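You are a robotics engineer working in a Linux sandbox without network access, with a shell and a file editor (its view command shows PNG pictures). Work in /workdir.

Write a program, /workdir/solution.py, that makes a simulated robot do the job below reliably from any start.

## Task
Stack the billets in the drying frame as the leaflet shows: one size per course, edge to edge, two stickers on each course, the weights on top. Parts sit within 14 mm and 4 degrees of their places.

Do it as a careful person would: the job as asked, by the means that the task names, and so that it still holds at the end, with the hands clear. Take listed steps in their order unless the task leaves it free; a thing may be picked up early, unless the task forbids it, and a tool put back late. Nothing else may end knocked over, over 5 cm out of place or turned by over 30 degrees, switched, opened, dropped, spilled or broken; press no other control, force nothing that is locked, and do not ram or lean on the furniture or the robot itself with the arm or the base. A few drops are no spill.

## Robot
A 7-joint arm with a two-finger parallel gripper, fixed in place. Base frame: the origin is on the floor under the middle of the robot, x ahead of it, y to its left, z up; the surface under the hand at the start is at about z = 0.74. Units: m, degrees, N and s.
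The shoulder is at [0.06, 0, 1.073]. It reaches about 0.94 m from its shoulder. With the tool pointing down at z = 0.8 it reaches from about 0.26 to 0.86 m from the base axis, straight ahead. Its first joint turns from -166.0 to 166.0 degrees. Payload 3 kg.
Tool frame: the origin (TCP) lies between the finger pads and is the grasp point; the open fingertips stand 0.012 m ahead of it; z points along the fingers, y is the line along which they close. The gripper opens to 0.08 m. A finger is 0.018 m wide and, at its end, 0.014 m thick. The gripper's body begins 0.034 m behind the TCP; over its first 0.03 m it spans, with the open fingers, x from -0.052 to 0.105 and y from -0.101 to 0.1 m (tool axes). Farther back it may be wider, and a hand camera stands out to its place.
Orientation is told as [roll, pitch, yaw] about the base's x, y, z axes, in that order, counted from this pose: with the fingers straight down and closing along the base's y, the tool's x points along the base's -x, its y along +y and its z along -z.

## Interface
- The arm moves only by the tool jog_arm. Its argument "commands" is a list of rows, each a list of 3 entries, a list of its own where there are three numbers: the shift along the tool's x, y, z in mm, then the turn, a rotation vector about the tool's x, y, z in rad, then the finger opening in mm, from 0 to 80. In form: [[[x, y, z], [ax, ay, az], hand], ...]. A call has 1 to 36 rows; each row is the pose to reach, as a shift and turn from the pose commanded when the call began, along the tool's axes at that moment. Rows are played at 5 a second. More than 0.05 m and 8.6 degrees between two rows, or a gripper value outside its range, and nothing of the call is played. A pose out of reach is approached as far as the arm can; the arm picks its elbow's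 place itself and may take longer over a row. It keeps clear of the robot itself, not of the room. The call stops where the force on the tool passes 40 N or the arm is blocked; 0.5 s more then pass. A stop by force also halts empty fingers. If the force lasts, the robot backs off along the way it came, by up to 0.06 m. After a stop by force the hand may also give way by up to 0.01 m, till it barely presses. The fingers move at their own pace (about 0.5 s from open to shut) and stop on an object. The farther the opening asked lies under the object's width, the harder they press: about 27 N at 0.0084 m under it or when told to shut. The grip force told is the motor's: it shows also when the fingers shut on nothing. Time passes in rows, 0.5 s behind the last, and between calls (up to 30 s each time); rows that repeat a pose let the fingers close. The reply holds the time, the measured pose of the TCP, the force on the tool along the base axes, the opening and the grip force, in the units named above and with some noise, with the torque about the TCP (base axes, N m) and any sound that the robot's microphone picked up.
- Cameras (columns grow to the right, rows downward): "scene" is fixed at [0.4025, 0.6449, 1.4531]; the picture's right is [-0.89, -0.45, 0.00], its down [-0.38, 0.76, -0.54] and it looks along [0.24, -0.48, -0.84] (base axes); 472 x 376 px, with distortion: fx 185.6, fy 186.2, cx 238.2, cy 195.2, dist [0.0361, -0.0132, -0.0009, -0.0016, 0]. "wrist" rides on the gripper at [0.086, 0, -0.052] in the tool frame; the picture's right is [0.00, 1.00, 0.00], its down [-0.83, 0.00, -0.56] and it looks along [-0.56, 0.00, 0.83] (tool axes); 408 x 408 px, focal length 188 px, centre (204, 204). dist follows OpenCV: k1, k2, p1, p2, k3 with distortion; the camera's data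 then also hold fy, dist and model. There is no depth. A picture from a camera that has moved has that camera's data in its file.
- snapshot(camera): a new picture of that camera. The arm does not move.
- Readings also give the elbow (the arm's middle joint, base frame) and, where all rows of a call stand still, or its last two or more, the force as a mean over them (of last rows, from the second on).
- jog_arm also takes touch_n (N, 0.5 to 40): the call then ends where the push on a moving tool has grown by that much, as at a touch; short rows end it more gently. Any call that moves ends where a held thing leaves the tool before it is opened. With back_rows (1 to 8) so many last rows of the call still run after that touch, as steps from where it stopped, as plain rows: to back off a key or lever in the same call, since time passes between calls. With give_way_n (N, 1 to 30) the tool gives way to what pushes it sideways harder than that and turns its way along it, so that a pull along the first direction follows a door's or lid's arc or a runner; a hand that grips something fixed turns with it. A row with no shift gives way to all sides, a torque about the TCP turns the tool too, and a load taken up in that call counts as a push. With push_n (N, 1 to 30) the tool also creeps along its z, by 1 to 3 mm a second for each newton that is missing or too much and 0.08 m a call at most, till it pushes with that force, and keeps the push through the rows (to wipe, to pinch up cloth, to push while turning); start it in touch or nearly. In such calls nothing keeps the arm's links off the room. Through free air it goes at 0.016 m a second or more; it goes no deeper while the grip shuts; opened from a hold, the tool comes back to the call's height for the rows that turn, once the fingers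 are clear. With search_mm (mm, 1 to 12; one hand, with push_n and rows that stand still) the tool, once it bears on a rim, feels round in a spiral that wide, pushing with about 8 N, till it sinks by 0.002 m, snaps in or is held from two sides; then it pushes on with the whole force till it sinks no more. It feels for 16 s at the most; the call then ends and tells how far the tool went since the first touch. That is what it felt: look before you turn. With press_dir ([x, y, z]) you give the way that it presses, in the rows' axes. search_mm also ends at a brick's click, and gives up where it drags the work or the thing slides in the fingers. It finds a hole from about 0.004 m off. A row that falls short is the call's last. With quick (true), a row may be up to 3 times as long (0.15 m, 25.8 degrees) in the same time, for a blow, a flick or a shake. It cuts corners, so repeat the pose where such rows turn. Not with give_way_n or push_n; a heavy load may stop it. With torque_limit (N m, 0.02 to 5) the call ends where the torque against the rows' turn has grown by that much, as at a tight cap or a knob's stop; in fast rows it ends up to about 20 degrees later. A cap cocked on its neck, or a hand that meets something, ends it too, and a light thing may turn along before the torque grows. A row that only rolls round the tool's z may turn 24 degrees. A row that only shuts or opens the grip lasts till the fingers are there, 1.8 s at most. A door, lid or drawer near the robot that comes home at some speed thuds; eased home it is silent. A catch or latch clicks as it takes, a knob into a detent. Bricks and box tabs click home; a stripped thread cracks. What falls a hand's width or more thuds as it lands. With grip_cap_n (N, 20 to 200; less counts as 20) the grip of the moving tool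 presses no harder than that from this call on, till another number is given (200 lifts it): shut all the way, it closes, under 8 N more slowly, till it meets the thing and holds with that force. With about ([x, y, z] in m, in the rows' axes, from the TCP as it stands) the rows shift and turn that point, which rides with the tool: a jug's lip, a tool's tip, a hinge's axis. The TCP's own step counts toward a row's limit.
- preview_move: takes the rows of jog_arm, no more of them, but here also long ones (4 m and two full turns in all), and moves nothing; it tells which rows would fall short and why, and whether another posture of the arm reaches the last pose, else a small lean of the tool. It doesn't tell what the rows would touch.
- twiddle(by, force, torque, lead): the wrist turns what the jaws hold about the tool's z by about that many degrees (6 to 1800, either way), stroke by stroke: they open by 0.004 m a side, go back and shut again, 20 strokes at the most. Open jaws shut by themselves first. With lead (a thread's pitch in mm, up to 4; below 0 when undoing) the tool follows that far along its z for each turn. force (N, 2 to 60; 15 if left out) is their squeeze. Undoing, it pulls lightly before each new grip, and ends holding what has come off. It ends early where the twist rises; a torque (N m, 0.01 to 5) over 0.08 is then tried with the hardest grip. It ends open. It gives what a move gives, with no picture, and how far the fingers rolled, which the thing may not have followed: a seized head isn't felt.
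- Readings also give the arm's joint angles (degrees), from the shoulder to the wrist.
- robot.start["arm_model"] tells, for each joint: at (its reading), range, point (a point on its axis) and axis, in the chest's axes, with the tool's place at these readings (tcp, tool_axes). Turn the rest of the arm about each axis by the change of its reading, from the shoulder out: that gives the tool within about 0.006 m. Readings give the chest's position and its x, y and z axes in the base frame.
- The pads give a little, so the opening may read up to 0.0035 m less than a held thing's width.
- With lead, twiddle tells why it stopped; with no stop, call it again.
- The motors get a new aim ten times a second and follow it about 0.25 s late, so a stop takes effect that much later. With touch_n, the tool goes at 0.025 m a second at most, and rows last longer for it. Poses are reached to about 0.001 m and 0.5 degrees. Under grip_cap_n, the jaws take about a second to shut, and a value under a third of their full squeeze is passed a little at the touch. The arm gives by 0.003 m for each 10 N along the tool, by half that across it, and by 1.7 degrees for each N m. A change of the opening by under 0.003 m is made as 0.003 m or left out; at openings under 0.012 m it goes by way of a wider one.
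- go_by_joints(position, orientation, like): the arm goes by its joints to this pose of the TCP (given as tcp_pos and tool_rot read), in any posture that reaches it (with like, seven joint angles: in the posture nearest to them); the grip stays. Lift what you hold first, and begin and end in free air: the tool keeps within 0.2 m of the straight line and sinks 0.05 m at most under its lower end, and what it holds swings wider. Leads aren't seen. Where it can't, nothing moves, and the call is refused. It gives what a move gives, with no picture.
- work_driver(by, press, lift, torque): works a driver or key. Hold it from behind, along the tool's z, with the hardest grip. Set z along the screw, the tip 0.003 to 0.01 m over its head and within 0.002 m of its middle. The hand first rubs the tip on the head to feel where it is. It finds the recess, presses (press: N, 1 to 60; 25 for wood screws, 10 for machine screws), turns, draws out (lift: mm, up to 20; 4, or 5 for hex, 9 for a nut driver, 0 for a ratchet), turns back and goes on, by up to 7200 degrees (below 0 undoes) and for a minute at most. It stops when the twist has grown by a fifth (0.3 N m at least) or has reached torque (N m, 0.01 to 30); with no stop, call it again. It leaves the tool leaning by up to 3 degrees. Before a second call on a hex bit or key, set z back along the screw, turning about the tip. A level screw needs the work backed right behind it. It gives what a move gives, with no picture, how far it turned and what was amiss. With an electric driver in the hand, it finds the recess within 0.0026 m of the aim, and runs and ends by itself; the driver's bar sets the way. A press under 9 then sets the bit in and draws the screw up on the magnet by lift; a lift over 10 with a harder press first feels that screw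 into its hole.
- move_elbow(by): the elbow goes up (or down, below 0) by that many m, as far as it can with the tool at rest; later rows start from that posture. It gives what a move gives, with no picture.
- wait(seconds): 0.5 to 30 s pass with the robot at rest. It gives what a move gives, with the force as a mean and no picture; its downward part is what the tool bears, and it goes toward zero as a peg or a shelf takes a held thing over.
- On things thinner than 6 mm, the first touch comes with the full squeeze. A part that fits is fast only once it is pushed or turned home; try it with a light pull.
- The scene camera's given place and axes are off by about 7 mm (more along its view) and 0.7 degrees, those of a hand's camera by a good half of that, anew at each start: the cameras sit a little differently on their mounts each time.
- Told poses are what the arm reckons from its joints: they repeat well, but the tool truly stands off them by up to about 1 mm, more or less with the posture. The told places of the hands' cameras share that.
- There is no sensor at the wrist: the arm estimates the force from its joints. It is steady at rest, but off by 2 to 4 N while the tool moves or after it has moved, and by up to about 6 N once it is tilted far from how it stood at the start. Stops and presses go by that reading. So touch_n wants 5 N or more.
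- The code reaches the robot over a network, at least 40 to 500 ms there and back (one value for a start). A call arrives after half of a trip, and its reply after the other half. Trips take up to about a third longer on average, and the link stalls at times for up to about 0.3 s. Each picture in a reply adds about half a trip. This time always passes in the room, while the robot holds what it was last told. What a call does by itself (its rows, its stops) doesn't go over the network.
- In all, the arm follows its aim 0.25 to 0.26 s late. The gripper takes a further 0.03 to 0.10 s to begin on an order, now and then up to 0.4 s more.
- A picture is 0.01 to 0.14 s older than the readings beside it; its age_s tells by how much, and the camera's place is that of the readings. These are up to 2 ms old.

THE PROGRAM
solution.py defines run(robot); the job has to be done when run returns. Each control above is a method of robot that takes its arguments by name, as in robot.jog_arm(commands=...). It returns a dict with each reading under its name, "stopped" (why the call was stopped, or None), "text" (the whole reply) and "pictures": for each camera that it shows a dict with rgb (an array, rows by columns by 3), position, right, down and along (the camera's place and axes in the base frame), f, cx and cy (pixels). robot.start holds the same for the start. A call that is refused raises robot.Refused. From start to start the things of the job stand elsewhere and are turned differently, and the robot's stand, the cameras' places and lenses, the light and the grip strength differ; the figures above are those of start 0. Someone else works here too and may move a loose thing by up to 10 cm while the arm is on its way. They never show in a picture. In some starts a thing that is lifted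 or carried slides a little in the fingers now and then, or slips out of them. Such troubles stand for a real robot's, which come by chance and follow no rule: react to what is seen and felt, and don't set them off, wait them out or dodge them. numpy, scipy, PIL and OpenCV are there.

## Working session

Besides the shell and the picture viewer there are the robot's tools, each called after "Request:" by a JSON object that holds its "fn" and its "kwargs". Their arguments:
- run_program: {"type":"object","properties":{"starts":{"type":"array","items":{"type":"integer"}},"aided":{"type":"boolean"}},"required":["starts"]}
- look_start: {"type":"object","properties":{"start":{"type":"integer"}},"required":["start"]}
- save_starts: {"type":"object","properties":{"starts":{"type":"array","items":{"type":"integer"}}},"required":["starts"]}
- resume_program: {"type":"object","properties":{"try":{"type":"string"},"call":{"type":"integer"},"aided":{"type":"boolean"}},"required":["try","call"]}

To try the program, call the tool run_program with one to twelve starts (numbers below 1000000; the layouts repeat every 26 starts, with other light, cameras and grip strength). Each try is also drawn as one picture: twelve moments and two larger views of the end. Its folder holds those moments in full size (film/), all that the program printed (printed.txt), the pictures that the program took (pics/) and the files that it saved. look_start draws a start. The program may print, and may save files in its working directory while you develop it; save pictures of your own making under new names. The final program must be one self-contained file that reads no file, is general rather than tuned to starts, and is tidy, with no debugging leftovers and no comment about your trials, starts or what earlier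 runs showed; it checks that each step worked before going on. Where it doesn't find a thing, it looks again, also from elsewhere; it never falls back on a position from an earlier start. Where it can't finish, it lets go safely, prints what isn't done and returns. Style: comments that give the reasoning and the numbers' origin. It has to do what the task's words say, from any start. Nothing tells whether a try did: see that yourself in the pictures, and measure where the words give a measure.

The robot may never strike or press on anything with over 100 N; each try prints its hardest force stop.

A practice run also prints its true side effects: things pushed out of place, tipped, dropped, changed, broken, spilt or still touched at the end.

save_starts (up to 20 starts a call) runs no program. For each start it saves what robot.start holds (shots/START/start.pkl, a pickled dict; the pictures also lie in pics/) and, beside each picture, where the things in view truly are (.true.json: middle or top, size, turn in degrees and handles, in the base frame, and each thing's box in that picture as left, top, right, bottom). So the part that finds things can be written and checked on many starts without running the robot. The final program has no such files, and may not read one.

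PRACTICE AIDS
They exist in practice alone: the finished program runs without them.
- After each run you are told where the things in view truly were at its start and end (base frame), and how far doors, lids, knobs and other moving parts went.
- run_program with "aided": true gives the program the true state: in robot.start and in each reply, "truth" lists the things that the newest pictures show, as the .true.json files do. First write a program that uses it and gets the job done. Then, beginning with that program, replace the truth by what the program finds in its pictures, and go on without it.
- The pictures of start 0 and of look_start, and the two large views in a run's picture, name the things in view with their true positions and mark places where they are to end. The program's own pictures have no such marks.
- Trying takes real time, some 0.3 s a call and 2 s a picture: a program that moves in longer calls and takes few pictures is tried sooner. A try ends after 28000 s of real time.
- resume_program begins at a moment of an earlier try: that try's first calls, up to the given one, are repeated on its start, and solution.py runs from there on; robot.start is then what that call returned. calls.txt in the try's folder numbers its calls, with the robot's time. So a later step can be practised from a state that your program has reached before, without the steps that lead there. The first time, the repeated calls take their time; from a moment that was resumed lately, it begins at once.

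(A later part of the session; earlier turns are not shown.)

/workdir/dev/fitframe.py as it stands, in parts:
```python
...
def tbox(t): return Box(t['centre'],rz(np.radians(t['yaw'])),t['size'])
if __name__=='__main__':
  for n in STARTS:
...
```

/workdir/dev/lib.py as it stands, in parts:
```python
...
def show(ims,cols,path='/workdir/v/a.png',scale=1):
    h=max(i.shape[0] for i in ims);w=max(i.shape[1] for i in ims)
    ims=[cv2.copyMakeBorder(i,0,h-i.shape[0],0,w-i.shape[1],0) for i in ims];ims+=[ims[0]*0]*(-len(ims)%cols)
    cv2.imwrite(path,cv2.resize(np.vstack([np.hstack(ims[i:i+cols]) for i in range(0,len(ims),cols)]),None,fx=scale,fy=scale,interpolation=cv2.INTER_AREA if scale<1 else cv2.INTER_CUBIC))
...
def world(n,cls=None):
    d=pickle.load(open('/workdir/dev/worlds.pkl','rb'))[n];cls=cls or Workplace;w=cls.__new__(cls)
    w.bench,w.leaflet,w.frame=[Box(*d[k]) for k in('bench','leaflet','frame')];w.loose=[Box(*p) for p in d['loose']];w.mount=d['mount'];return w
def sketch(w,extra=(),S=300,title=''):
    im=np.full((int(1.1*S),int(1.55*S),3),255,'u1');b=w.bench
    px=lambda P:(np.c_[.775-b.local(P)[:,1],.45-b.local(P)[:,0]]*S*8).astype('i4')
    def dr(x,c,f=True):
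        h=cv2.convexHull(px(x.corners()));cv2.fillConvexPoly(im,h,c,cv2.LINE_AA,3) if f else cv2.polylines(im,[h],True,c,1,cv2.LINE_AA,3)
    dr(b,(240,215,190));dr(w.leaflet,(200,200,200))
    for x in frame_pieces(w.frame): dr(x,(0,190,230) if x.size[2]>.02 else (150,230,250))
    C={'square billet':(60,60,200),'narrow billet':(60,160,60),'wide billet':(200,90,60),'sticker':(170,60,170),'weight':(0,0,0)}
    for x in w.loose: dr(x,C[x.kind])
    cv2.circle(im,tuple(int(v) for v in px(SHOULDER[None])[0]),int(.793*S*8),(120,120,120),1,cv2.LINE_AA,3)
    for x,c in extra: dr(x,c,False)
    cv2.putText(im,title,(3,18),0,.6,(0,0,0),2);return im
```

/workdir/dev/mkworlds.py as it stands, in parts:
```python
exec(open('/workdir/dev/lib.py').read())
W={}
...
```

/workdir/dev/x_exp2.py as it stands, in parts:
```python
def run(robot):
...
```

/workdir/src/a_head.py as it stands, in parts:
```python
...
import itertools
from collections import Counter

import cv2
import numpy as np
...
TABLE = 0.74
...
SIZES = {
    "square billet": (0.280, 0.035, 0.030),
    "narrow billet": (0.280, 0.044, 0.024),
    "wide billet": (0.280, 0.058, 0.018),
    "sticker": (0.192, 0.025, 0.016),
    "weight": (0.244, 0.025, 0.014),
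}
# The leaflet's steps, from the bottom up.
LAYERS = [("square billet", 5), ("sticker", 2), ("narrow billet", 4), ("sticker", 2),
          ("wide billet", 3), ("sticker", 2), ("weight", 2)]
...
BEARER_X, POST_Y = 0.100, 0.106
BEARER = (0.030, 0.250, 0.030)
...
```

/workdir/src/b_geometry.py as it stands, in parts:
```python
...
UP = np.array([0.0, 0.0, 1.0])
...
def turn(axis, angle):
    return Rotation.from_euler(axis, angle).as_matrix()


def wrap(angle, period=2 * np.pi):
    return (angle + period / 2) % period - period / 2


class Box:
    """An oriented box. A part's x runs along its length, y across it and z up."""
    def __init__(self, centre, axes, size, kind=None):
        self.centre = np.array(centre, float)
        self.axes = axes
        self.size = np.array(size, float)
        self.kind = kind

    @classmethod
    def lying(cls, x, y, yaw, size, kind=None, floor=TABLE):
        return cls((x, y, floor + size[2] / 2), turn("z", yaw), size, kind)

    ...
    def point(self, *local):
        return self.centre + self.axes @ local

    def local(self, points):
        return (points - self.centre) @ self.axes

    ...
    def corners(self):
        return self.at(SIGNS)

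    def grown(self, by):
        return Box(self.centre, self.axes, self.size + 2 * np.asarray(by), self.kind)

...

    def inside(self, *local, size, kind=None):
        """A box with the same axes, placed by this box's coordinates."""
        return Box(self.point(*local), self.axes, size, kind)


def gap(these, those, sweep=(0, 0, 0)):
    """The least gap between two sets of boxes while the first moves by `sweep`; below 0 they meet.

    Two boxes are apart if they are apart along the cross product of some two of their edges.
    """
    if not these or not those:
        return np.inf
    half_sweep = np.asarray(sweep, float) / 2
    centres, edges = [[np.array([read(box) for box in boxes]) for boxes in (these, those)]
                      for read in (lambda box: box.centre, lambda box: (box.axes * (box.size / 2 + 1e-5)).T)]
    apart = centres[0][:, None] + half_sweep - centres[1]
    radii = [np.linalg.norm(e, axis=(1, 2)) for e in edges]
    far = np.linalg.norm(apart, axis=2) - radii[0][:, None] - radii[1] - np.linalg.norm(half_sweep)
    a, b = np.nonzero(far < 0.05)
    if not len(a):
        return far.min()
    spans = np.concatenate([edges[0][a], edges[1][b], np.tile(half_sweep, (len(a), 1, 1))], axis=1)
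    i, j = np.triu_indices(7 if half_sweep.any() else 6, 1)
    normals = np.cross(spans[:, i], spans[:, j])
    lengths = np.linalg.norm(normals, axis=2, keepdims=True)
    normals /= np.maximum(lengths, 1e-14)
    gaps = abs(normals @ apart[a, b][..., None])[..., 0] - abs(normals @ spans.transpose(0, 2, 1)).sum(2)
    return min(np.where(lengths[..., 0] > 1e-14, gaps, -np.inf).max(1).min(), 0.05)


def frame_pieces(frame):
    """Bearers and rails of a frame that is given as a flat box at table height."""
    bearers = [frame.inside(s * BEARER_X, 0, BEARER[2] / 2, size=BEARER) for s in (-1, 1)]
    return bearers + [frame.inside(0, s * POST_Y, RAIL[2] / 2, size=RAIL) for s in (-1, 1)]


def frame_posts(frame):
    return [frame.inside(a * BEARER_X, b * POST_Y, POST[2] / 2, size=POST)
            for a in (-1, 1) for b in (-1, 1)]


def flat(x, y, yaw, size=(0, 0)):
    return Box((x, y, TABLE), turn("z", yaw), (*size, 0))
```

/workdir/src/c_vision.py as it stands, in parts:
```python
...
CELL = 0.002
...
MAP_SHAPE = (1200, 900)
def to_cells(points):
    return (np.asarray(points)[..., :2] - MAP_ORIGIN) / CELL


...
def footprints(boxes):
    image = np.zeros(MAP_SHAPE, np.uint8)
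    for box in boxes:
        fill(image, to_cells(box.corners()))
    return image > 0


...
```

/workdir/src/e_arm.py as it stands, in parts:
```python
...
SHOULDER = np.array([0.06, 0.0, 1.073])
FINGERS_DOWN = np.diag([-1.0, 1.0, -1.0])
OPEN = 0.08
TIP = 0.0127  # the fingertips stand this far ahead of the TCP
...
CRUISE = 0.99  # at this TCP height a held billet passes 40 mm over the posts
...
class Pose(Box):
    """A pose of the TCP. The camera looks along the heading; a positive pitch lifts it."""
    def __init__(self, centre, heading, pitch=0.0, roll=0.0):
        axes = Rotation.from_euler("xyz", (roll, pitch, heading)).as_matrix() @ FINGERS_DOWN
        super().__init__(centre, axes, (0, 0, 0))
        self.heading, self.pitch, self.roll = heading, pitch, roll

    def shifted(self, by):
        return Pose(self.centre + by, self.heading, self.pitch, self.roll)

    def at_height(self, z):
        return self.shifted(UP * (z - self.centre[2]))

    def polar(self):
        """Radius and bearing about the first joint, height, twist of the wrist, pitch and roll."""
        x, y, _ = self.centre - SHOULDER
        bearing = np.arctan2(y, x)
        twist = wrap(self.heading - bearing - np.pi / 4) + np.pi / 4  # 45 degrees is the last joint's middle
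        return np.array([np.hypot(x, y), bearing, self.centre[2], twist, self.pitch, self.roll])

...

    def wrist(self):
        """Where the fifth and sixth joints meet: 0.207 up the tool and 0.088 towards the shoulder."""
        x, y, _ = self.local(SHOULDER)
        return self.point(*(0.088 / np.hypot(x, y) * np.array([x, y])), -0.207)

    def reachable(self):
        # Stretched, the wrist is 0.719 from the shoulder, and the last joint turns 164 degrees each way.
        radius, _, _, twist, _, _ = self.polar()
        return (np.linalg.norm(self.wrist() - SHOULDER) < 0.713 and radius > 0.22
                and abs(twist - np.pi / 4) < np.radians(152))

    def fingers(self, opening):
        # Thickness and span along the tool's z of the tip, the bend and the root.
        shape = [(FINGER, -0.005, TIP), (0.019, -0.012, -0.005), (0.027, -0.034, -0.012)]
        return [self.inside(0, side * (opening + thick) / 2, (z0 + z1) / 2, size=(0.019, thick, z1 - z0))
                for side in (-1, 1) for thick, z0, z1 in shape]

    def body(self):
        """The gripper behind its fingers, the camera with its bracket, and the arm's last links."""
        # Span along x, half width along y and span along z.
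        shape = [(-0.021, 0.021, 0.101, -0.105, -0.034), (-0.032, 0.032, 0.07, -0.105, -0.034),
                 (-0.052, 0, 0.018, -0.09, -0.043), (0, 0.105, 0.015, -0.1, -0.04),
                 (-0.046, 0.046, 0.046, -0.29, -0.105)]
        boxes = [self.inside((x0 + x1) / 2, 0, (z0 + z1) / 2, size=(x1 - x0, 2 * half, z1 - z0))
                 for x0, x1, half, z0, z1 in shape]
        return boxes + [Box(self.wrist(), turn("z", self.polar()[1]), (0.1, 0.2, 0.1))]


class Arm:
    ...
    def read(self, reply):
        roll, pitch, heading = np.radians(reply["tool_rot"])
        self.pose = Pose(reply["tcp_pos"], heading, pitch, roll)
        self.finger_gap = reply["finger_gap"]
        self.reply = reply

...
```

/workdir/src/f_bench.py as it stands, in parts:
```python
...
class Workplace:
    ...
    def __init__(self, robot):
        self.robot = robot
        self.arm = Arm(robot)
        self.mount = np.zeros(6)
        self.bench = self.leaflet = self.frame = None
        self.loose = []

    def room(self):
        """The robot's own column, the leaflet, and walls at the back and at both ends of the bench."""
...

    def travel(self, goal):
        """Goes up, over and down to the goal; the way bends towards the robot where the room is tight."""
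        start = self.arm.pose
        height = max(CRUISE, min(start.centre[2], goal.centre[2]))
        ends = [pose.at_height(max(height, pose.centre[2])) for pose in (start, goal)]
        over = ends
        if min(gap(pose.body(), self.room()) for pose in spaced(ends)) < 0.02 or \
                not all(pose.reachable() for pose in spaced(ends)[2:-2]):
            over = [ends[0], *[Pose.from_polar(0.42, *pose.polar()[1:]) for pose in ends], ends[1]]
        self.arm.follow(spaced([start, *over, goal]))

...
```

View /workdir/v/a.png

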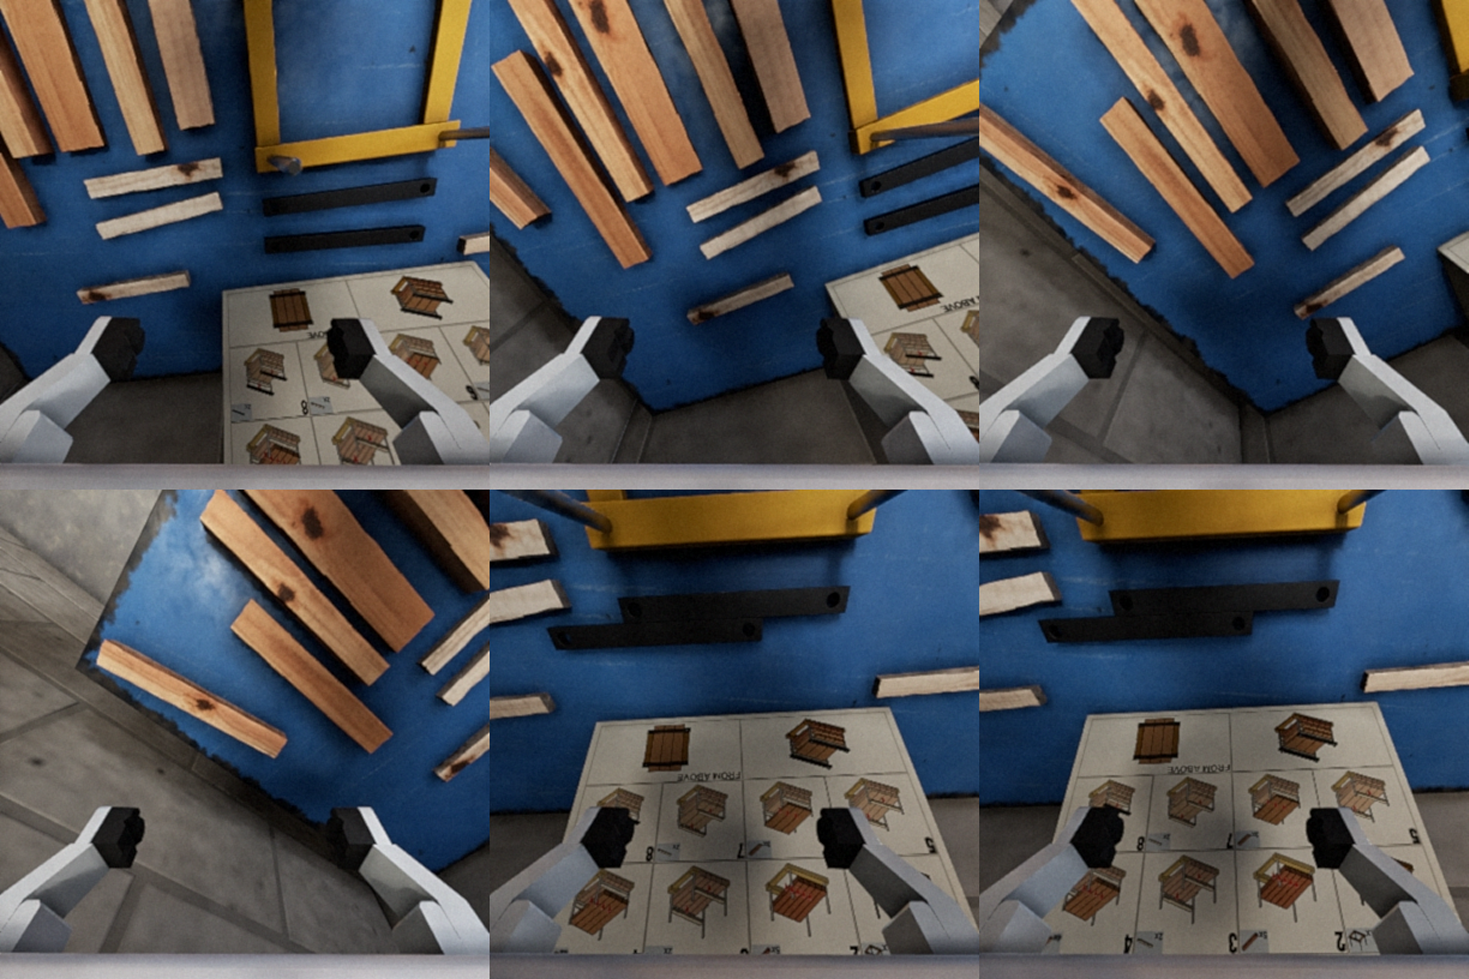

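View /workdir/runs/015_start0/film.png

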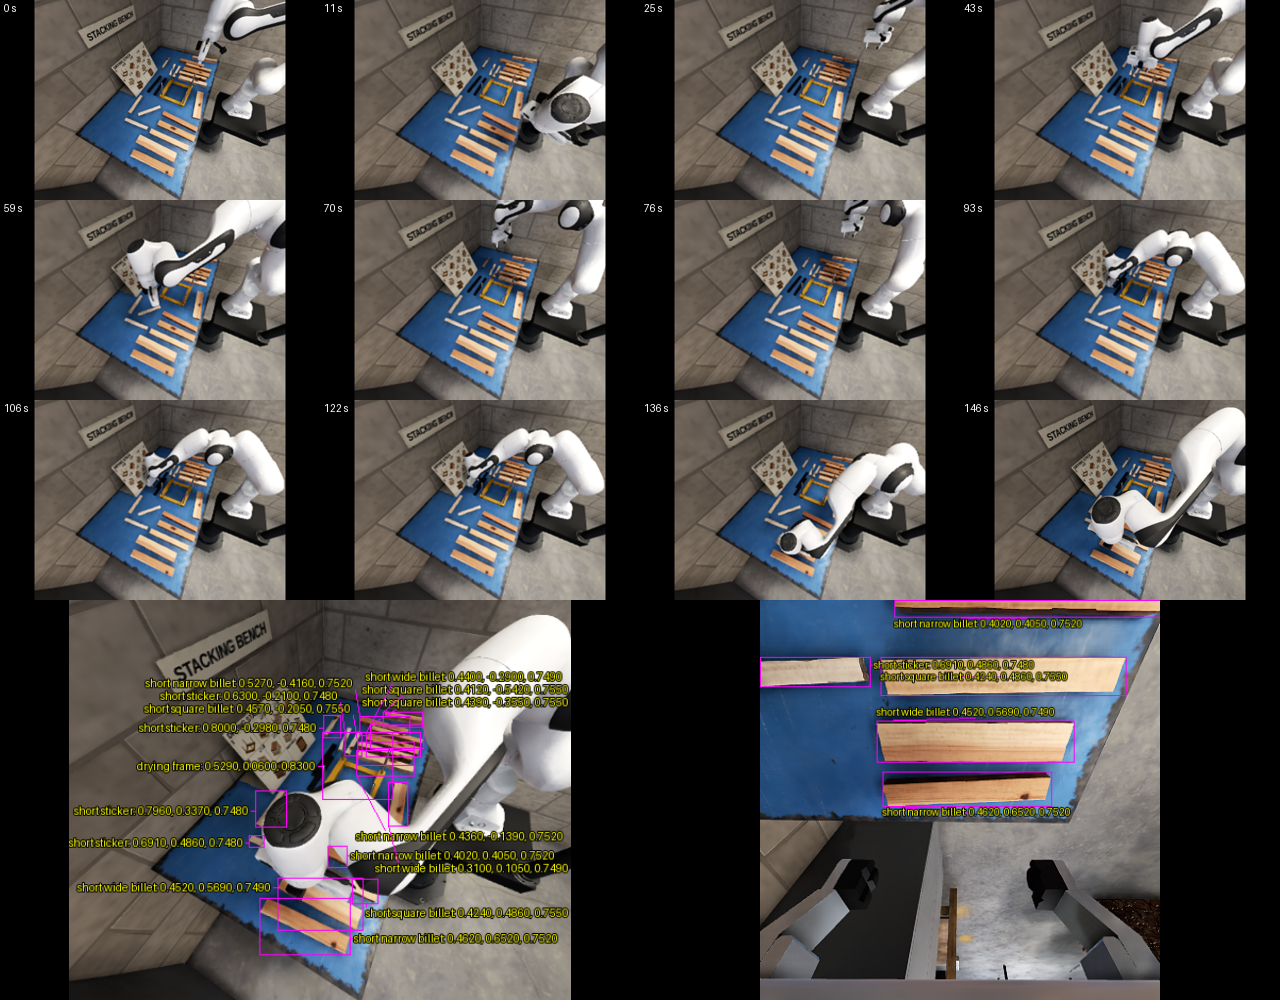

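```bash
cd /workdir && python -c "
exec(open('dev/lib.py').read())
show([sketch(world(n),S=215,title=str(n))[25:225,15:320] if 0 else sketch(world(n),S=215,title=str(n))[:215] for n in range(26)],5)
for n in range(26):
    w=world(n);p=Pose(w.frame.centre,0).polar();print(n,'r%.2f b%.0f rel%.0f'%(p[0],np.degrees(p[1]),np.degrees(wrap(w.frame.yaw-p[1],np.pi))),end='; ')
"
```

```text
0 r0.47 b7 rel-8; 1 r0.43 b6 rel-4; 2 r0.46 b33 rel4; 3 r0.42 b1 rel84; 4 r0.47 b57 rel78; 5 r0.43 b-33 rel-10; 6 r0.53 b33 rel9; 7 r0.41 b6 rel76; 8 r0.43 b-5 rel6; 9 r0.47 b-31 rel-19; 10 r0.46 b4 rel-3; 11 r0.44 b10 rel74; 12 r0.47 b-44 rel-80; 13 r0.43 b46 rel-84; 14 r0.52 b-0 rel4; 15 r0.44 b4 rel-89; 16 r0.41 b13 rel77; 17 r0.45 b12 rel-10; 18 r0.39 b-33 rel80; 19 r0.33 b-8 rel-3; 20 r0.42 b4 rel-3; 21 r0.51 b44 rel1; 22 r0.46 b45 rel5; 23 r0.39 b-48 rel-1; 24 r0.51 b11 rel-15; 25 r0.40 b54 rel-9; 
```

View /workdir/v/a.png

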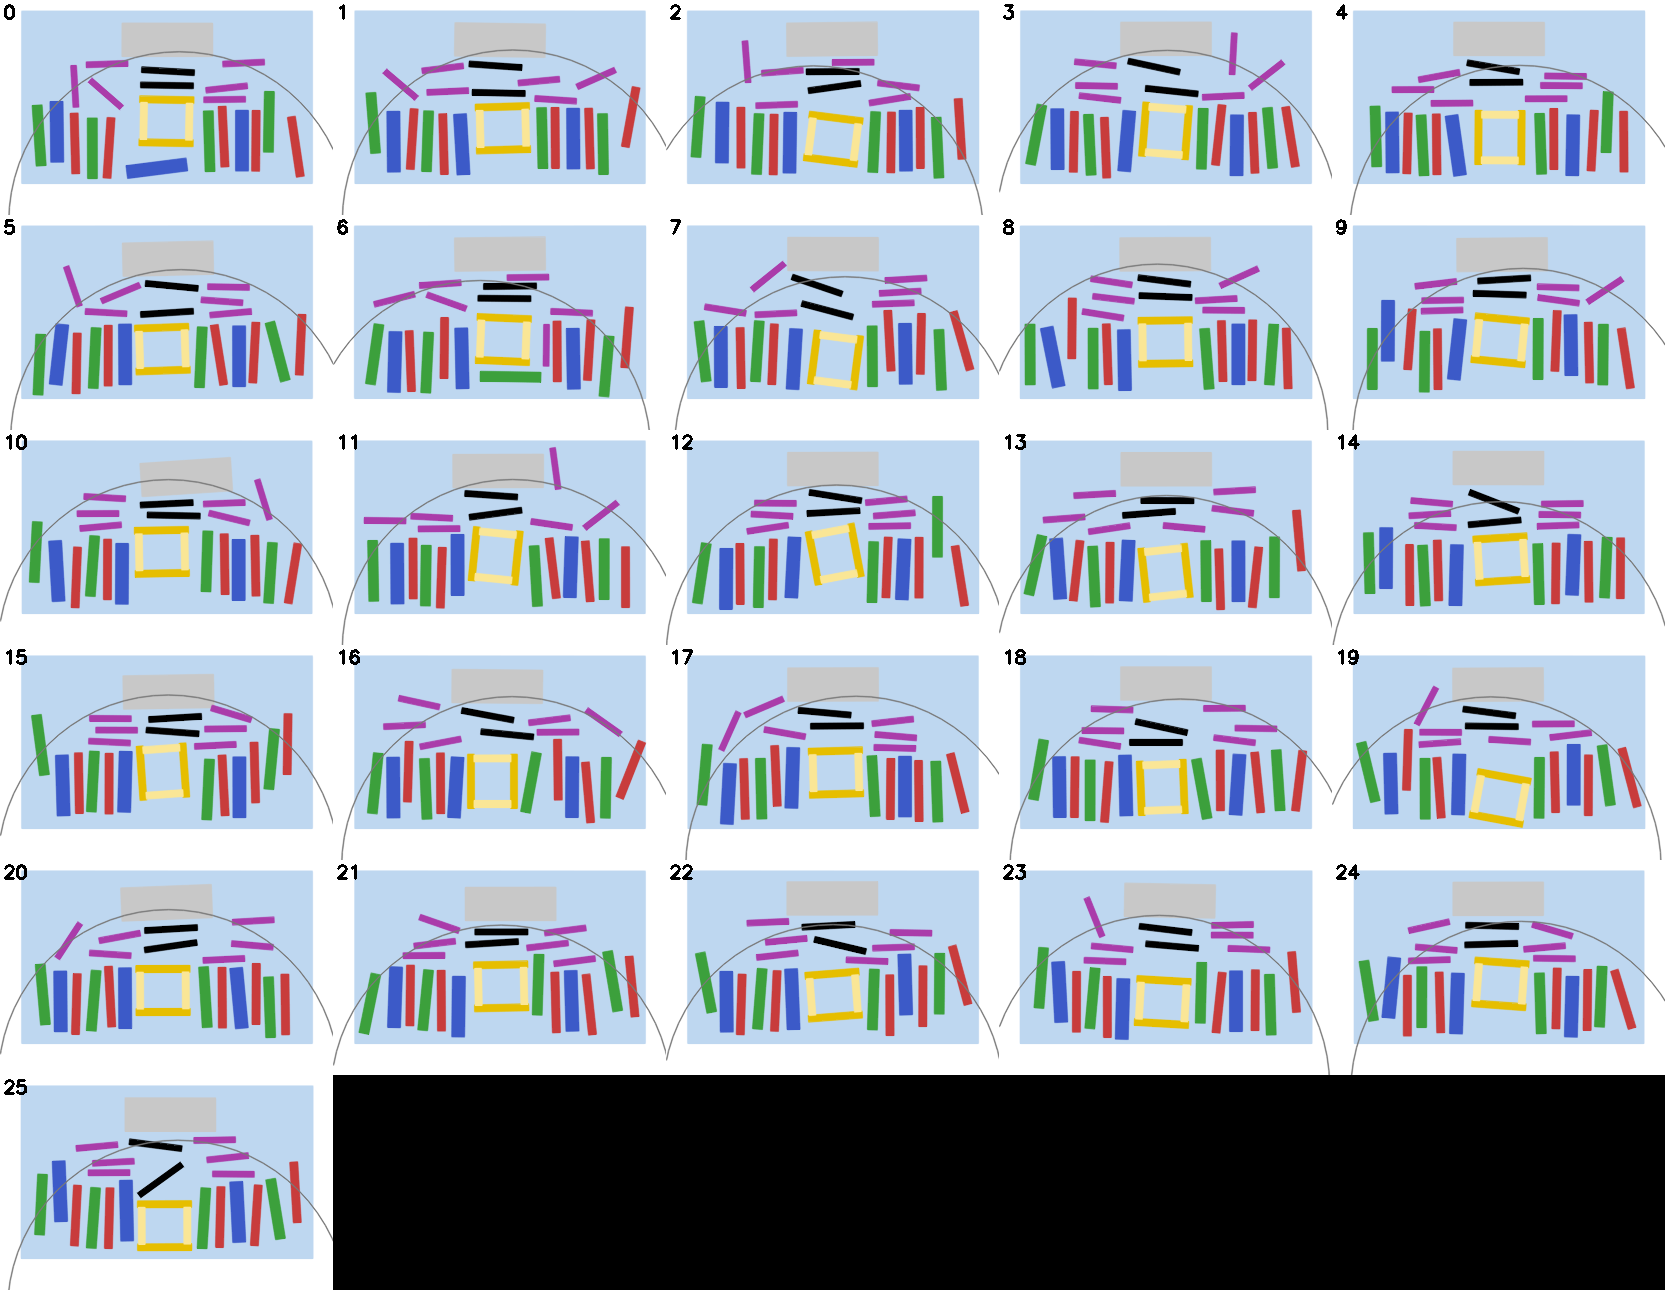

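```bash
cd /workdir && python - <<'E'
import re
p='src/b_geometry.py';s=open(p).read()
old=s[s.index('def gap(these'):s.index('def frame_pieces')]
new='''def gaps(these, those, sweep=(0, 0, 0)):
    """For each of those boxes the least gap to these, while these move by `sweep`; 0.05 at most.

    Two boxes are apart if they are apart along the cross product of some two of their edges.
    """
    least = np.full(len(those), 0.05)
    if not these or not those:
        return least
    half_sweep = np.asarray(sweep, float) / 2
    centres, edges = [[np.array([read(box) for box in boxes]) for boxes in (these, those)]
                      for read in (lambda box: box.centre, lambda box: box.edges)]
    apart = centres[0][:, None] + half_sweep - centres[1]
    extent = abs(edges[0]).sum(1)[:, None] + abs(edges[1]).sum(1) + abs(half_sweep)
    a, b = np.nonzero((abs(apart) - extent).max(2) < 0.05)
    spans = np.concatenate([edges[0][a], edges[1][b], np.tile(half_sweep, (len(a), 1, 1))], axis=1)
    i, j = np.triu_indices(7, 1)
    normals = np.cross(spans[:, i], spans[:, j])
    lengths = np.linalg.norm(normals, axis=2, keepdims=True)
    normals /= np.maximum(lengths, 1e-14)
    along = abs(normals @ apart[a, b][..., None])[..., 0] - abs(normals @ spans.transpose(0, 2, 1)).sum(2)
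    np.minimum.at(least, b, np.where(lengths[..., 0] > 1e-14, along, -np.inf).max(1))
    return least


def gap(these, those, sweep=(0, 0, 0)):
    return gaps(these, those, sweep).min(initial=0.05)


'''
s=s.replace(old,new)
s=s.replace('''    return Rotation.from_euler(axis, angle).as_matrix()
''','''    """The matrix of a turn about "x", "y" or "z"."""
    i, j = {"x": (1, 2), "y": (2, 0), "z": (0, 1)}[axis]
    matrix = np.eye(3)
    matrix[i, i] = matrix[j, j] = np.cos(angle)
    matrix[j, i], matrix[i, j] = np.sin(angle), -np.sin(angle)
    return matrix


def direction(heading):
    return np.array([np.cos(heading), np.sin(heading), 0.0])


def unit(vector):
    return vector / np.linalg.norm(vector)
''')
s=s.replace('''        self.kind = kind

    @classmethod''','''        self.kind = kind
        self.edges = (axes * (self.size / 2 + 1e-5)).T

    @classmethod''')
s=s.replace('''    def inside(self''','''    def facing(self, yaw):
        """The same lying box, named end for end if that brings its yaw nearer to this one."""
        return Box(self.centre, turn("z", yaw + wrap(self.yaw - yaw, np.pi)), self.size, self.kind)

    def inside(self''')
s=s.replace('''def flat(x, y''','''def places(frame):
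    """Where the leaflet puts each part, in the order of stacking."""
    boxes, floor = [], TABLE + BEARER[2]
    for kind, count in LAYERS:
        size = SIZES[kind]
        for k in np.arange(count) - (count - 1) / 2:
            x, y, yaw = (0, k * size[1], 0) if kind in BILLETS else (2 * k * BEARER_X, 0, np.pi / 2)
            boxes.append(Box.lying(*frame.point(x, y, 0)[:2], frame.yaw + yaw, size, kind, floor))
        floor += size[2]
    return boxes


def flat(x, y''')
open(p,'w').write(s)

p='src/a_head.py';s=open(p).read()
s=s.replace('''# The leaflet's steps''','''BILLETS = [kind for kind in SIZES if kind.endswith("billet")]
# The leaflet's steps''')
s=s.replace("from collections import Counter\n","from collections import Counter\nfrom typing import NamedTuple\n")
open(p,'w').write(s)

p='src/e_arm.py';s=open(p).read()
s=s.replace('''Rotation.from_euler("xyz", (roll, pitch, heading)).as_matrix() @ FINGERS_DOWN''','''turn("z", heading) @ turn("y", pitch) @ turn("x", roll) @ FINGERS_DOWN''')
old=s[s.index('    def wrist(self)'):s.index('    def reachable')]
new='''    def along_with(self, old, new):
        """The pose that stands to the new box as this one stands to the old. Both lie level."""
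        swing = new.yaw - old.yaw
        centre = new.centre + turn("z", swing) @ (self.centre - old.centre)
        return Pose(centre, self.heading + swing, self.pitch, self.roll)

    def wrist(self, towards=SHOULDER):
        """Where the fifth and sixth joints meet: 0.207 up the tool and 0.088 towards the arm."""
        x, y, _ = self.local(towards)
        return self.point(*(0.088 / np.hypot(x, y) * np.array([x, y])), -0.207)

    def forearm(self):
        """Boxes round the wrist and the forearm, with the elbow up. They bulge 0.13 to the left."""
        span = SHOULDER - self.wrist()
        # The upper arm is 0.327 long and the forearm 0.393; its axis passes 12 degrees over the elbow.
        stretch = np.linalg.norm(span)
        rise = np.arccos(min((stretch ** 2 + 0.393 ** 2 - 0.327 ** 2) / (2 * stretch * 0.393), 1)) + np.radians(12)
        back = np.cos(rise) * unit(span) + np.sin(rise) * unit(UP - unit(span) * unit(span)[2])
        wrist = self.wrist(self.wrist() + back)
        left = unit(np.cross(self.axes[:, 2], back))
        level = unit(np.cross(left, UP))
        housing = Box(wrist + 0.037 * left, np.column_stack([level, left, np.cross(level, left)]), (0, 0, 0))
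        link = Box(housing.centre + 0.22 * back, np.column_stack([back, left, np.cross(back, left)]), (0.32, 0.186, 0.1))
        return [link] + [housing.inside(0, 0, 0, size=(long, 0.186, high)) for long, high in ((0.06, 0.104), (0.104, 0.07))]

'''
s=s.replace(old,new)
s=s.replace('''        return boxes + [Box(self.wrist(), turn("z", self.polar()[1]), (0.1, 0.2, 0.1))]''','''        return boxes + self.forearm()''')
open(p,'w').write(s)
E
cat > src/g_plan.py <<'E'


# --------------------------------------------------------------------------------- planning

RISE = 0.25 * UP  # the hand comes straight down to a part and leaves straight up
SLACK = 0.003  # least room between an open finger and the part
# Leaning this far, the camera sees the end of a held sticker or the hole of a held weight.
SHOWING = np.radians(22)


class Move(NamedTuple):
    """The hand meets the part at `pose` and carries or drags it to `goal`."""
    action: str
    part: Box
    pose: Pose
    goal: Box = None


def grip_poses(part, plain=False):
    """Ways to grip a part across its width, the plainest first."""
    # Off its middle a part turns in the pads at about 0.15 N m; these offsets load them by 0.08.
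    most = 0 if plain else {"weight": 0.012, "sticker": 0.07}.get(part.kind, 0.055)
    offsets = {most * share for share in (-1, -0.5, 0, 0.5, 1)}
    pitches = [*np.radians([0, -7, 7, 14, 30, -14]), SHOWING]  # at -21 degrees the camera meets the part
    # The tips go down beside the part as far as they are thin, and keep 2 mm off what it lies on.
    tips = part.top - min(part.size[2] - 0.002, 0.017)
    for offset, pitch in sorted(itertools.product(offsets, pitches), key=lambda o: 12 * abs(o[0]) + abs(o[1])):
        for heading in (part.yaw, part.yaw + np.pi):
            x, y, _ = part.centre + direction(heading) * (offset + 0.006 * np.sin(pitch))
            yield Pose((x, y, tips + TIP * np.cos(pitch) + 0.0095 * abs(np.sin(pitch))), heading, pitch)


def press_poses(part, shift):
    """Ways to stand both open fingertips on a part, behind its middle line so that it does not roll."""
    behind = -0.003 * part.axes[:, 1] * (unit(shift) @ part.axes[:, 1])
    for pitch, offset in itertools.product(np.radians([0, 10, -10, 20, 30, 40]), (0, -0.03, 0.03)):
        for heading in (part.yaw + np.pi / 2, part.yaw - np.pi / 2):
            edge = Pose((0, 0, 0), heading, pitch).point(-0.009 * np.sign(pitch), 0, TIP)
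            yield Pose(part.point(offset, 0, part.size[2] / 2) + behind - edge, heading, pitch)


def room_left(pose, opening, boxes, shift=np.zeros(3)):
    """For each box, the room beyond the safe margin as the hand comes down, shifts and goes up."""
    legs = [(pose, RISE), (pose, shift), (pose.shifted(shift), RISE)] if shift.any() else [(pose, RISE)]
    return np.min([np.minimum(gaps(at.fingers(opening), boxes, way) - 0.0015, gaps(at.body(), boxes, way) - 0.005)
                   for at, way in legs], axis=0)


def possible(pose, opening, fixed, shift=np.zeros(3)):
    ends = [pose, pose.at_height(CRUISE), pose.shifted(shift)]
    return all(end.reachable() for end in ends) and room_left(pose, opening, fixed, shift).min() > 0


def grips(part, fixed, plain=False):
    if gap([part.grown(-0.003)], fixed, RISE) > 0:
        yield from (pose for pose in grip_poses(part, plain) if possible(pose, part.size[1] + 2 * SLACK, fixed))


def put_pose(pose, part, goal, fixed):
    """The pose that sets the part, gripped at `pose`, down at the goal either way round; or None."""
    puts = [pose.along_with(part, goal.facing(goal.yaw + half)) for half in (0, np.pi)]
    puts = [put for put in puts if possible(put, part.size[1] + 2 * SLACK, fixed)]
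    return min(puts, key=lambda put: abs(put.polar()[3] - np.pi / 4), default=None)


class Planner:
    """Chooses the next move. Parts are moved aside or early only where the job calls for it."""

    def __init__(self, place):
        self.place = place
        self.places = places(place.frame)
        self.kind_next = self.places[len(place.stack)].kind
        self.now = self.fixed(len(place.stack))
        self.finally_ = self.fixed(len(self.places))

    def fixed(self, count):
        """All that stays where it is, with so many parts stacked. A course shifts as it is laid."""
        stack = [box.grown((0.004, 0.012, 0)) for box in self.places[:count]]
        return self.place.fixtures() + stack

    def next_move(self, landing):
        loose = sorted(self.place.loose, key=lambda part: np.linalg.norm(part.centre - SHOULDER))
        after = self.fixed(len(self.place.stack) + 1)
        hemmed = [part for part in loose if not any(grips(part, self.finally_))]
        urgent = [part for part in hemmed if not any(self.ways(part, after)) and any(self.ways(part, self.now))]
        wanted = sorted((part for part in loose if part.kind == landing.kind),
                        key=lambda part: (part not in urgent, part not in hemmed))
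        if wanted and wanted[0] in urgent:
            wanted = wanted[:1]
        for part in urgent:
            move = None if part in wanted else self.put_aside(part)
            if move:
                return move
        return self.fetch(wanted, landing)

    def ways(self, part, fixed):
        """Lists of moves that end with a grip on the part, whatever other loose parts are in the way."""
        for pose in grips(part, fixed):
            yield [Move("carry", part, pose)]
        for length, angle in itertools.product(np.arange(0.03, 0.2, 0.025), np.radians([90, -90, 0, 180, 45, -45, 135, -135])):
            shift = length * direction(part.yaw + angle)
            goal = part.shifted(shift)
            if not self.place.holds(goal) or gap([part.grown(-0.003)], fixed, shift) < 0:
                continue
            # A drag falls up to 12 mm short, and the grip has to work from there too.
            short = -0.012 * unit(shift)
            then = [pose for pose in grips(goal, fixed, plain=True)
                    if possible(pose.shifted(short), part.size[1] + 2 * SLACK, fixed)]
            presses = (pose for pose in press_poses(part, shift) if possible(pose, OPEN, fixed, shift))
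            for press in itertools.islice(presses, 2 if then else 0):
                for pose in then:
                    yield [Move("drag", part, press, goal), Move("carry", goal, pose)]

    def blockers(self, way):
        others = [part for part in self.place.loose if part is not way[0].part]
        room = room_left(way[-1].pose, way[-1].part.size[1] + 2 * SLACK + 0.008 * (len(way) - 1), others)
        for _, part, pose, goal in way[:-1]:
            shift = goal.centre - part.centre
            room = np.min([room, room_left(pose, OPEN, others, shift), gaps([part.grown(-0.003)], others, shift),
                           gaps([goal], others) - 0.003], axis=0)
        return [part for part, left in zip(others, room) if left < 0]

    def stacks(self, move, landing):
        """Whether this grip also serves to set the part down on the stack."""
        if move.part.kind not in BILLETS and (move.pose.pitch != SHOWING or
                                              abs(move.part.local(move.pose.centre)[0]) > 0.004):
            return False
        return put_pose(move.pose, move.part, landing, self.place.fixtures()) is not None

    def fetch(self, parts, landing):
        """The first move towards stacking one of the parts: at once, after a drag, or after a new grip."""
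        for part in parts:
            for pose in grips(part, self.now):
                move = Move("stack", part, pose, landing)
                if self.stacks(move, landing) and not self.blockers([move]):
                    return move
        for part in parts:
            for way in self.ways(part, self.now):
                if len(way) > 1 and self.stacks(way[-1], landing) and not self.blockers(way):
                    return way[0]
        return next(filter(None, (self.put_aside(part) for part in parts)), None)

    def put_aside(self, part, keep_free=(), waiting=()):
        """The first move towards laying the part on a free spot; parts that wait for this stay put."""
        blocked = {}
        for way in self.ways(part, self.now):
            blockers = self.blockers(way)
            if blockers:
                blocked.setdefault(tuple(blockers), way)
                continue
            spot = self.free_spot(way[-1], part, keep_free)
            if spot:
                return way[0] if len(way) > 1 else way[0]._replace(goal=spot)
        for blockers in sorted(blocked, key=len)[:3 if len(waiting) < 2 else 0]:
            if not set(blockers) & set(waiting):
                needed = [move.part for move in blocked[blockers]]
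                for blocker in blockers:
                    move = self.put_aside(blocker, [*keep_free, *needed], [*waiting, part])
                    if move:
                        return move
        return None

    def free_spot(self, move, part, keep_free):
        """A spot where this grip can lay the part, and from which it can be stacked at any time."""
        place = self.place
        others = [other for other in place.loose if other is not part]
        taken = footprints([*others, *keep_free, place.frame.grown((0.17, 0.15, 0)), place.leaflet])
        free = cv2.distanceTransform((footprints([place.bench]) & ~taken).astype(np.uint8), cv2.DIST_L2, 5) * CELL
        radius, bearing, yaw = (grid.ravel() for grid in np.meshgrid(
            np.arange(0.3, 0.76, 0.015), np.arange(-1.8, 1.8, 0.015), place.bench.yaw + np.arange(12) * np.pi / 12))
        middles = SHOULDER[:2] + radius[:, None] * np.c_[np.cos(bearing), np.sin(bearing)]
        room = np.inf
        for along in np.linspace(-1, 1, 11) * (part.size[0] / 2 - 0.02):
            columns, rows = np.clip(to_cells(middles + along * np.c_[np.cos(yaw), np.sin(yaw)]).astype(int),
                                    0, np.array(MAP_SHAPE[::-1]) - 1).T
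            room = np.minimum(room, free[rows, columns] - part.size[1] / 2)
        # A finger needs 22 mm beside the part; up to 35 mm is better, and so is a short reach.
        order = np.argsort(abs(radius - 0.45) - 20 * np.minimum(room, 0.035))
        for k in order[room[order] > 0.022][::5][:150]:
            spot = Box.lying(*middles[k], yaw[k], part.size, part.kind)
            if put_pose(move.pose, move.part, spot, self.now + others) and \
                    any(pose.pitch == SHOWING for pose in grips(spot, self.finally_ + others, plain=True)):
                return spot
        return None
E
python - <<'E'
p='/workdir/src/f_bench.py';s=open(p).read()
s=s.replace("        self.loose = []\n","        self.loose = []\n        self.stack = []\n",1)
s=s.replace('''    def travel(self''','''    def fixtures(self):
        return self.room() + frame_posts(self.frame) + frame_pieces(self.frame)

    def holds(self, part):
        """Whether the part lies wholly on the bench."""
        return np.all(abs(self.bench.local(part.corners())[:, :2]) < self.bench.size[:2] / 2)

    def travel(self''',1)
open(p,'w').write(s)
E
cat > dev/sim.py <<'E'
exec(open('/workdir/dev/lib.py').read())
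from multiprocessing import Pool
AB={'square billet':'Q','narrow billet':'N','wide billet':'W','sticker':'s','weight':'G'}
def landing_of(w):
    P=places(w.frame);n=len(w.stack);p=P[n]
    if p.kind not in BILLETS: return p
    row=[q for q in P if q.kind==p.kind];k=row.index(p)
    y=-.097+(k+.5)*p.size[1]+(.017 if k else 0)
    return p.shifted(w.frame.axes[:,1]*(y-w.frame.local(p.centre)[1]))
def sim(a):
    n,seed=a;rng=np.random.default_rng(seed*100+n)
    w=world(n);w.stack=[];log='';t0=time.time();tmax=0;left=3 if seed else 0
    if w.frame.axes[:,1]@(w.bench.axes[:,0])<0: w.frame=flat(*w.frame.centre[:2],w.frame.yaw+np.pi)
    for it in range(70):
        if len(w.stack)==20: break
        t=time.time();m=Planner(w).next_move(landing_of(w));tmax=max(tmax,time.time()-t)
        if m is None: break
        if left and rng.random()<.15:
            for _ in range(50):
                q=Box.lying(*(m.part.centre+direction(rng.random()*6.3)*rng.uniform(.04,.1))[:2],m.part.yaw+rng.normal()*.1,m.part.size,m.part.kind)
                if w.holds(q) and gap([q],[o for o in w.loose if o is not m.part]+w.fixtures()+w.stack)>0 and np.hypot(*(q.centre-SHOULDER)[:2])<.88:
                    w.loose[w.loose.index(m.part)]=q;log+='!';left-=1;break
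            continue
        w.loose.remove(m.part)
        if m.action=='stack': w.stack.append(m.goal);log+=AB[m.part.kind]
        else: w.loose.append(m.goal);log+=' %s%s '%({'drag':'d','carry':'c'}[m.action],AB[m.part.kind])+('' if m.action=='carry' else '%d/%d '%(1e3*np.linalg.norm(m.goal.centre-m.part.centre),np.degrees(m.pose.pitch)))
    ok=len(w.stack)==20
    return ok,'%d/%d %s %s (%.0fs max %.0f)'%(n,seed,'ok' if ok else 'FAIL',log.replace('  ',' '),time.time()-t0,tmax),sketch(w,[(b,(0,0,255)) for b in w.stack],S=260,title='%d/%d'%a),w
if __name__=='__main__':
    seeds=eval(sys.argv[1]);ns=eval(sys.argv[2]) if len(sys.argv)>2 else range(26);bad=[]
    with Pool(2) as p:
        for ok,s,im,w in p.imap(sim,[(n,k) for k in seeds for n in ns]):
            if not ok or len(seeds)==1: print(s,flush=True)
            if not ok: bad.append(im);pickle.dump(w,open('/tmp/fail%s.pkl'%s.split()[0].replace('/','_'),'wb'))
    print(len(bad),'failed')
    if bad: show(bad[:12],4)
E
OMP_NUM_THREADS=1 timeout 560 python dev/sim.py "[0]"
```

```text
0/0 ok QQ dG 155/-10 cG dG 80/10 QQ dW 30/0 Qs dG 80/-10 sNNN dN 29/0 NssWW cG dW 79/0 Ws cs sGG (43s max 11)
1/0 ok QQQQQss cs dG 130/40 NNN dN 54/0 NssWW dW 30/29 Ws ds 30/0 sG dG 155/10 G (47s max 7)
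2/0 ok QQQQ dQ 55/20 QssNNN dN 30/0 N ds 30/0 s dG 30/0 cG ds 80/29 sWW dW 154/0 W ds 80/-10 s cs sG dG 29/0 G (53s max 6)
3/0 ok QQQQQssNNN dN 180/40 Nss dW 80/40 WWW ds 79/10 s ds 79/20 s dG 54/-10 G dG 55/0 G (44s max 5)
4/0 ok QQQQQssNNN dN 105/29 N ds 30/0 ssWW dW 80/40 W ds 130/20 s ds 105/20 sG dG 79/0 G (30s max 3)
5/0 ok QQQQQssNN dG 130/40 N cG dG 155/10 cG dN 55/0 NssWW cG dW 55/40 Ws cs sG dG 29/20 G (72s max 9)
6/0 FAIL Q cG dG 30/0 QQQ dQ 80/29 Qss dN 105/-10 NNNN ds 29/0 s ds 29/0 sWW cG dW 29/0 W ds 30/10 s (85s max 11)
7/0 ok QQQQQssNNN cW dN 105/40 Ns ds 105/29 sW dW 80/40 WW ds 155/20 s cs s dG 30/10 G dG 55/0 G (29s max 5)
8/0 ok QQQQQss cs cs dG 130/10 cG dG 155/10 NNN cG dN 54/0 NssWW dW 30/29 Ws ds 30/-10 sG dG 30/10 G (43s max 6)
9/0 ok QQQQQss dG 130/-10 cs cG dG 155/10 NNN cs dN 54/0 NssWW dW 29/20 Ws ds 104/20 sGG (52s max 7)
10/0 ok QQQQQ cs dG 105/-10 ss dG 155/10 NNNNs ds 180/10 sWW dW 55/29 W ds 130/0 s cs sG dG 30/10 G (29s max 4)
11/0 FAIL QQQQQssNNNNss dW 105/40 WWW ds 155/20 s (34s max 3)
12/0 ok QQQQ dQ 30/0 Qss dN 55/40 NNNNssWW dW 80/40 W ds 30/0 s ds 30/0 s dG 154/-10 G dG 80/0 G (40s max 3)
13/0 FAIL QQQQ dQ 54/20 QssNNN dN 105/29 N ds 29/-10 s ds 105/20 sW dW 104/40 WW ds 130/29 s (52s max 4)
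14/0 FAIL QQQQQ cs dG 130/-10 ssNNN dN 54/0 N ds 54/-10 s cs sWWW ds 80/20 cs s (58s max 5)
15/0 FAIL QQQQQssNNN cs dG 130/-10 cG dG 130/10 Nss dW 105/40 WWWs (37s max 5)
16/0 ok QQQQQssNNN dN 105/40 Ns ds 30/10 s dW 105/40 WWW ds 105/10 s ds 104/40 ds 104/0 sG dG 80/0 G (24s max 2)
17/0 FAIL QQQQ dQ 29/0 QssNNN dN 55/0 NssWW dW 30/20 W ds 80/29 s (62s max 4)
18/0 ok QQQQQssNNN dN 79/29 Nss dW 129/40 WWW ds 80/10 s ds 30/0 sG dG 30/0 G (14s max 2)
```

```bash
cd /workdir && python - <<'E'
p='/workdir/src/g_plan.py';s=open(p).read()
s=s.replace('''        urgent = [part for part in hemmed if not any(self.ways(part, after)) and any(self.ways(part, self.now))]
''','''        urgent = [part for part in hemmed if any(any(self.ways(part, self.now, drag)) and
                                                 not any(self.ways(part, after, drag)) for drag in (0, 0.09))]
''')
s=s.replace("def ways(self, part, fixed):","def ways(self, part, fixed, longest=0.2):").replace("np.arange(0.03, 0.2, 0.025)","np.arange(0.03, longest, 0.025)")
open(p,'w').write(s)
E
OMP_NUM_THREADS=1 OPENBLAS_NUM_THREADS=1 timeout 570 python dev/sim.py "[0]"
```

```text
0/0 FAIL  cQ cQ cQ cQ cQ cQ cQ cQ cQ cQ cQ cQ cQ cQ cQ cQ cQ cQ cQ cQ cQ cQ cQ cQ cQ cQ cQ cQ cQ cQ cQ cQ cQ cQ cQ cQ cQ cQ cQ cQ cQ cQ cQ cQ cQ cQ cQ cQ cQ cQ cQ cQ cQ cQ cQ cQ cQ cQ cQ cQ cQ cQ cQ cQ cQ cQ cQ cQ cQ cQ  (318s max 6)
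1/0 FAIL  cQ cQ cQ cQ cQ cQ cQ cQ cQ cQ cQ cQ cQ cQ cQ cQ cQ cQ cQ cQ cQ cQ cQ cQ cQ cQ cQ cQ cQ cQ cQ cQ cQ cQ cQ cQ cQ cQ cQ cQ cQ cQ cQ cQ cQ cQ cQ cQ cQ cQ cQ cQ cQ cQ cQ cQ cQ cQ cQ cQ cQ cQ cQ cQ cQ cQ cQ cQ cQ cQ  (482s max 9)
2/0 ok  cN Q cG QQQ cW dQ 55/20 QssNNNN ds 30/0 s dG 30/0 cG ds 80/29 sWWW ds 80/-10 s cs sGG (30s max 4)
3/0 ok Q cQ cW Q cN QQ cG QssNNNNssWWW ds 79/10 s ds 79/20 sG dG 55/0 G (30s max 8)
4/0 ok QQ cN cQ cs cs cW QQQssNNNN ds 30/0 ssWWW ds 130/20 s ds 105/20 sG dG 79/0 G (43s max 14)
```

```bash
cd /workdir && pkill -f dev/sim.py; python - <<'E'
p='/workdir/src/g_plan.py';s=open(p).read()
s=s.replace('''    def blockers(self, way):
        others = [part for part in self.place.loose if part is not way[0].part]
''','''    def blockers(self, way, parts=None):
        others = [part for part in parts or self.place.loose if part is not way[0].part]
''')
old=s[s.index('    def put_aside'):s.index('    def free_spot')]
new='''    def put_aside(self, part, waiting=()):
        """The first move towards laying the part on a free spot, clear of the ways that wait for it."""
        blocked = {}
        for way in self.ways(part, self.now):
            blockers = self.blockers(way)
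            if blockers:
                blocked.setdefault(tuple(blockers), way)
                continue
            spot = self.free_spot(way[-1], part, waiting)
            if spot:
                return way[0] if len(way) > 1 else way[0]._replace(goal=spot)
        for blockers in sorted(blocked, key=len)[:3 if len(waiting) < 2 else 0]:
            if not any(way[0].part in blockers for way in waiting):
                for blocker in blockers:
                    move = self.put_aside(blocker, [*waiting, blocked[blockers]])
                    if move:
                        return move
        return None

'''
s=s.replace(old,new)
s=s.replace("def free_spot(self, move, part, keep_free):","def free_spot(self, move, part, waiting):")
s=s.replace("*others, *keep_free, place.frame","*others, *[step.part for way in waiting for step in way], place.frame")
s=s.replace('''            if put_pose(move.pose, move.part, spot, self.now + others) and \\
                    any(pose.pitch == SHOWING for pose in grips(spot, self.finally_ + others, plain=True)):''','''            if (not any(self.blockers(way, [spot]) for way in waiting)
                    and put_pose(move.pose, move.part, spot, self.now + others)
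                    and any(pose.pitch == SHOWING for pose in grips(spot, self.finally_ + others, plain=True))):''')
open(p,'w').write(s)
E
cat > /tmp/prof.py <<'E'
import sys;sys.argv=['x'];__name__='x'
exec(open('/workdir/dev/sim.py').read())
import cProfile,pstats
cProfile.run("print(sim((4,0))[1])",'/tmp/p');pstats.Stats('/tmp/p').sort_stats('cumtime').print_stats(22)
E
OMP_NUM_THREADS=1 python /tmp/prof.py | cut -c1-150 | grep -v "^$"
```

```text
4/0 ok QQ cN cQ cs cs cW QQQssNNNN ds 30/0 ssWWW ds 130/20 s ds 105/20 sG dG 79/0 G (63s max 17)
Thu Dec 24 12:24:08 2026    /tmp/p
         21042672 function calls (21008528 primitive calls) in 62.840 seconds
   Ordered by: cumulative time
   List reduced from 219 to 22 due to restriction <22>
   ncalls  tottime  percall  cumtime  percall filename:lineno(function)
        1    0.000    0.000   63.029   63.029 {built-in method builtins.exec}
        1    0.000    0.000   63.029   63.029 <string>:1(<module>)
        1    0.005    0.005   63.029   63.029 <string>:10(sim)
       29    0.004    0.000   62.932    2.170 /workdir/src/g_plan.py:81(next_move)
    12953    0.543    0.000   36.220    0.003 /workdir/src/g_plan.py:42(room_left)
    42254    0.231    0.000   35.661    0.001 /workdir/src/g_plan.py:49(possible)
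     1900    0.084    0.000   33.244    0.017 /workdir/src/g_plan.py:97(ways)
     4516    0.023    0.000   31.122    0.007 /workdir/src/g_plan.py:54(grips)
     4510    0.177    0.000   30.138    0.007 /workdir/src/g_plan.py:56(<genexpr>)
77308/43169    0.099    0.000   28.922    0.001 {built-in method builtins.any}
      8/5    0.099    0.012   26.759    5.352 /workdir/src/g_plan.py:144(put_aside)
    38189    7.495    0.000   23.922    0.001 /workdir/src/b_geometry.py:79(gaps)
      183    0.002    0.000   21.939    0.120 /workdir/src/g_plan.py:85(<genexpr>)
    16363    0.218    0.000   11.967    0.001 /workdir/src/e_arm.py:80(body)
      114    6.611    0.058   11.929    0.105 /workdir/src/g_plan.py:163(free_spot)
    16363    1.109    0.000   10.461    0.001 /workdir/src/e_arm.py:54(forearm)
     1226    0.050    0.000    9.917    0.008 /workdir/src/g_plan.py:115(blockers)
       24    0.004    0.000    7.958    0.332 /workdir/src/g_plan.py:131(fetch)
   131241    1.331    0.000    6.863    0.000 /workdir/src/e_arm.py:20(__init__)
      501    0.011    0.000    4.745    0.009 /workdir/src/g_plan.py:110(<genexpr>)
```

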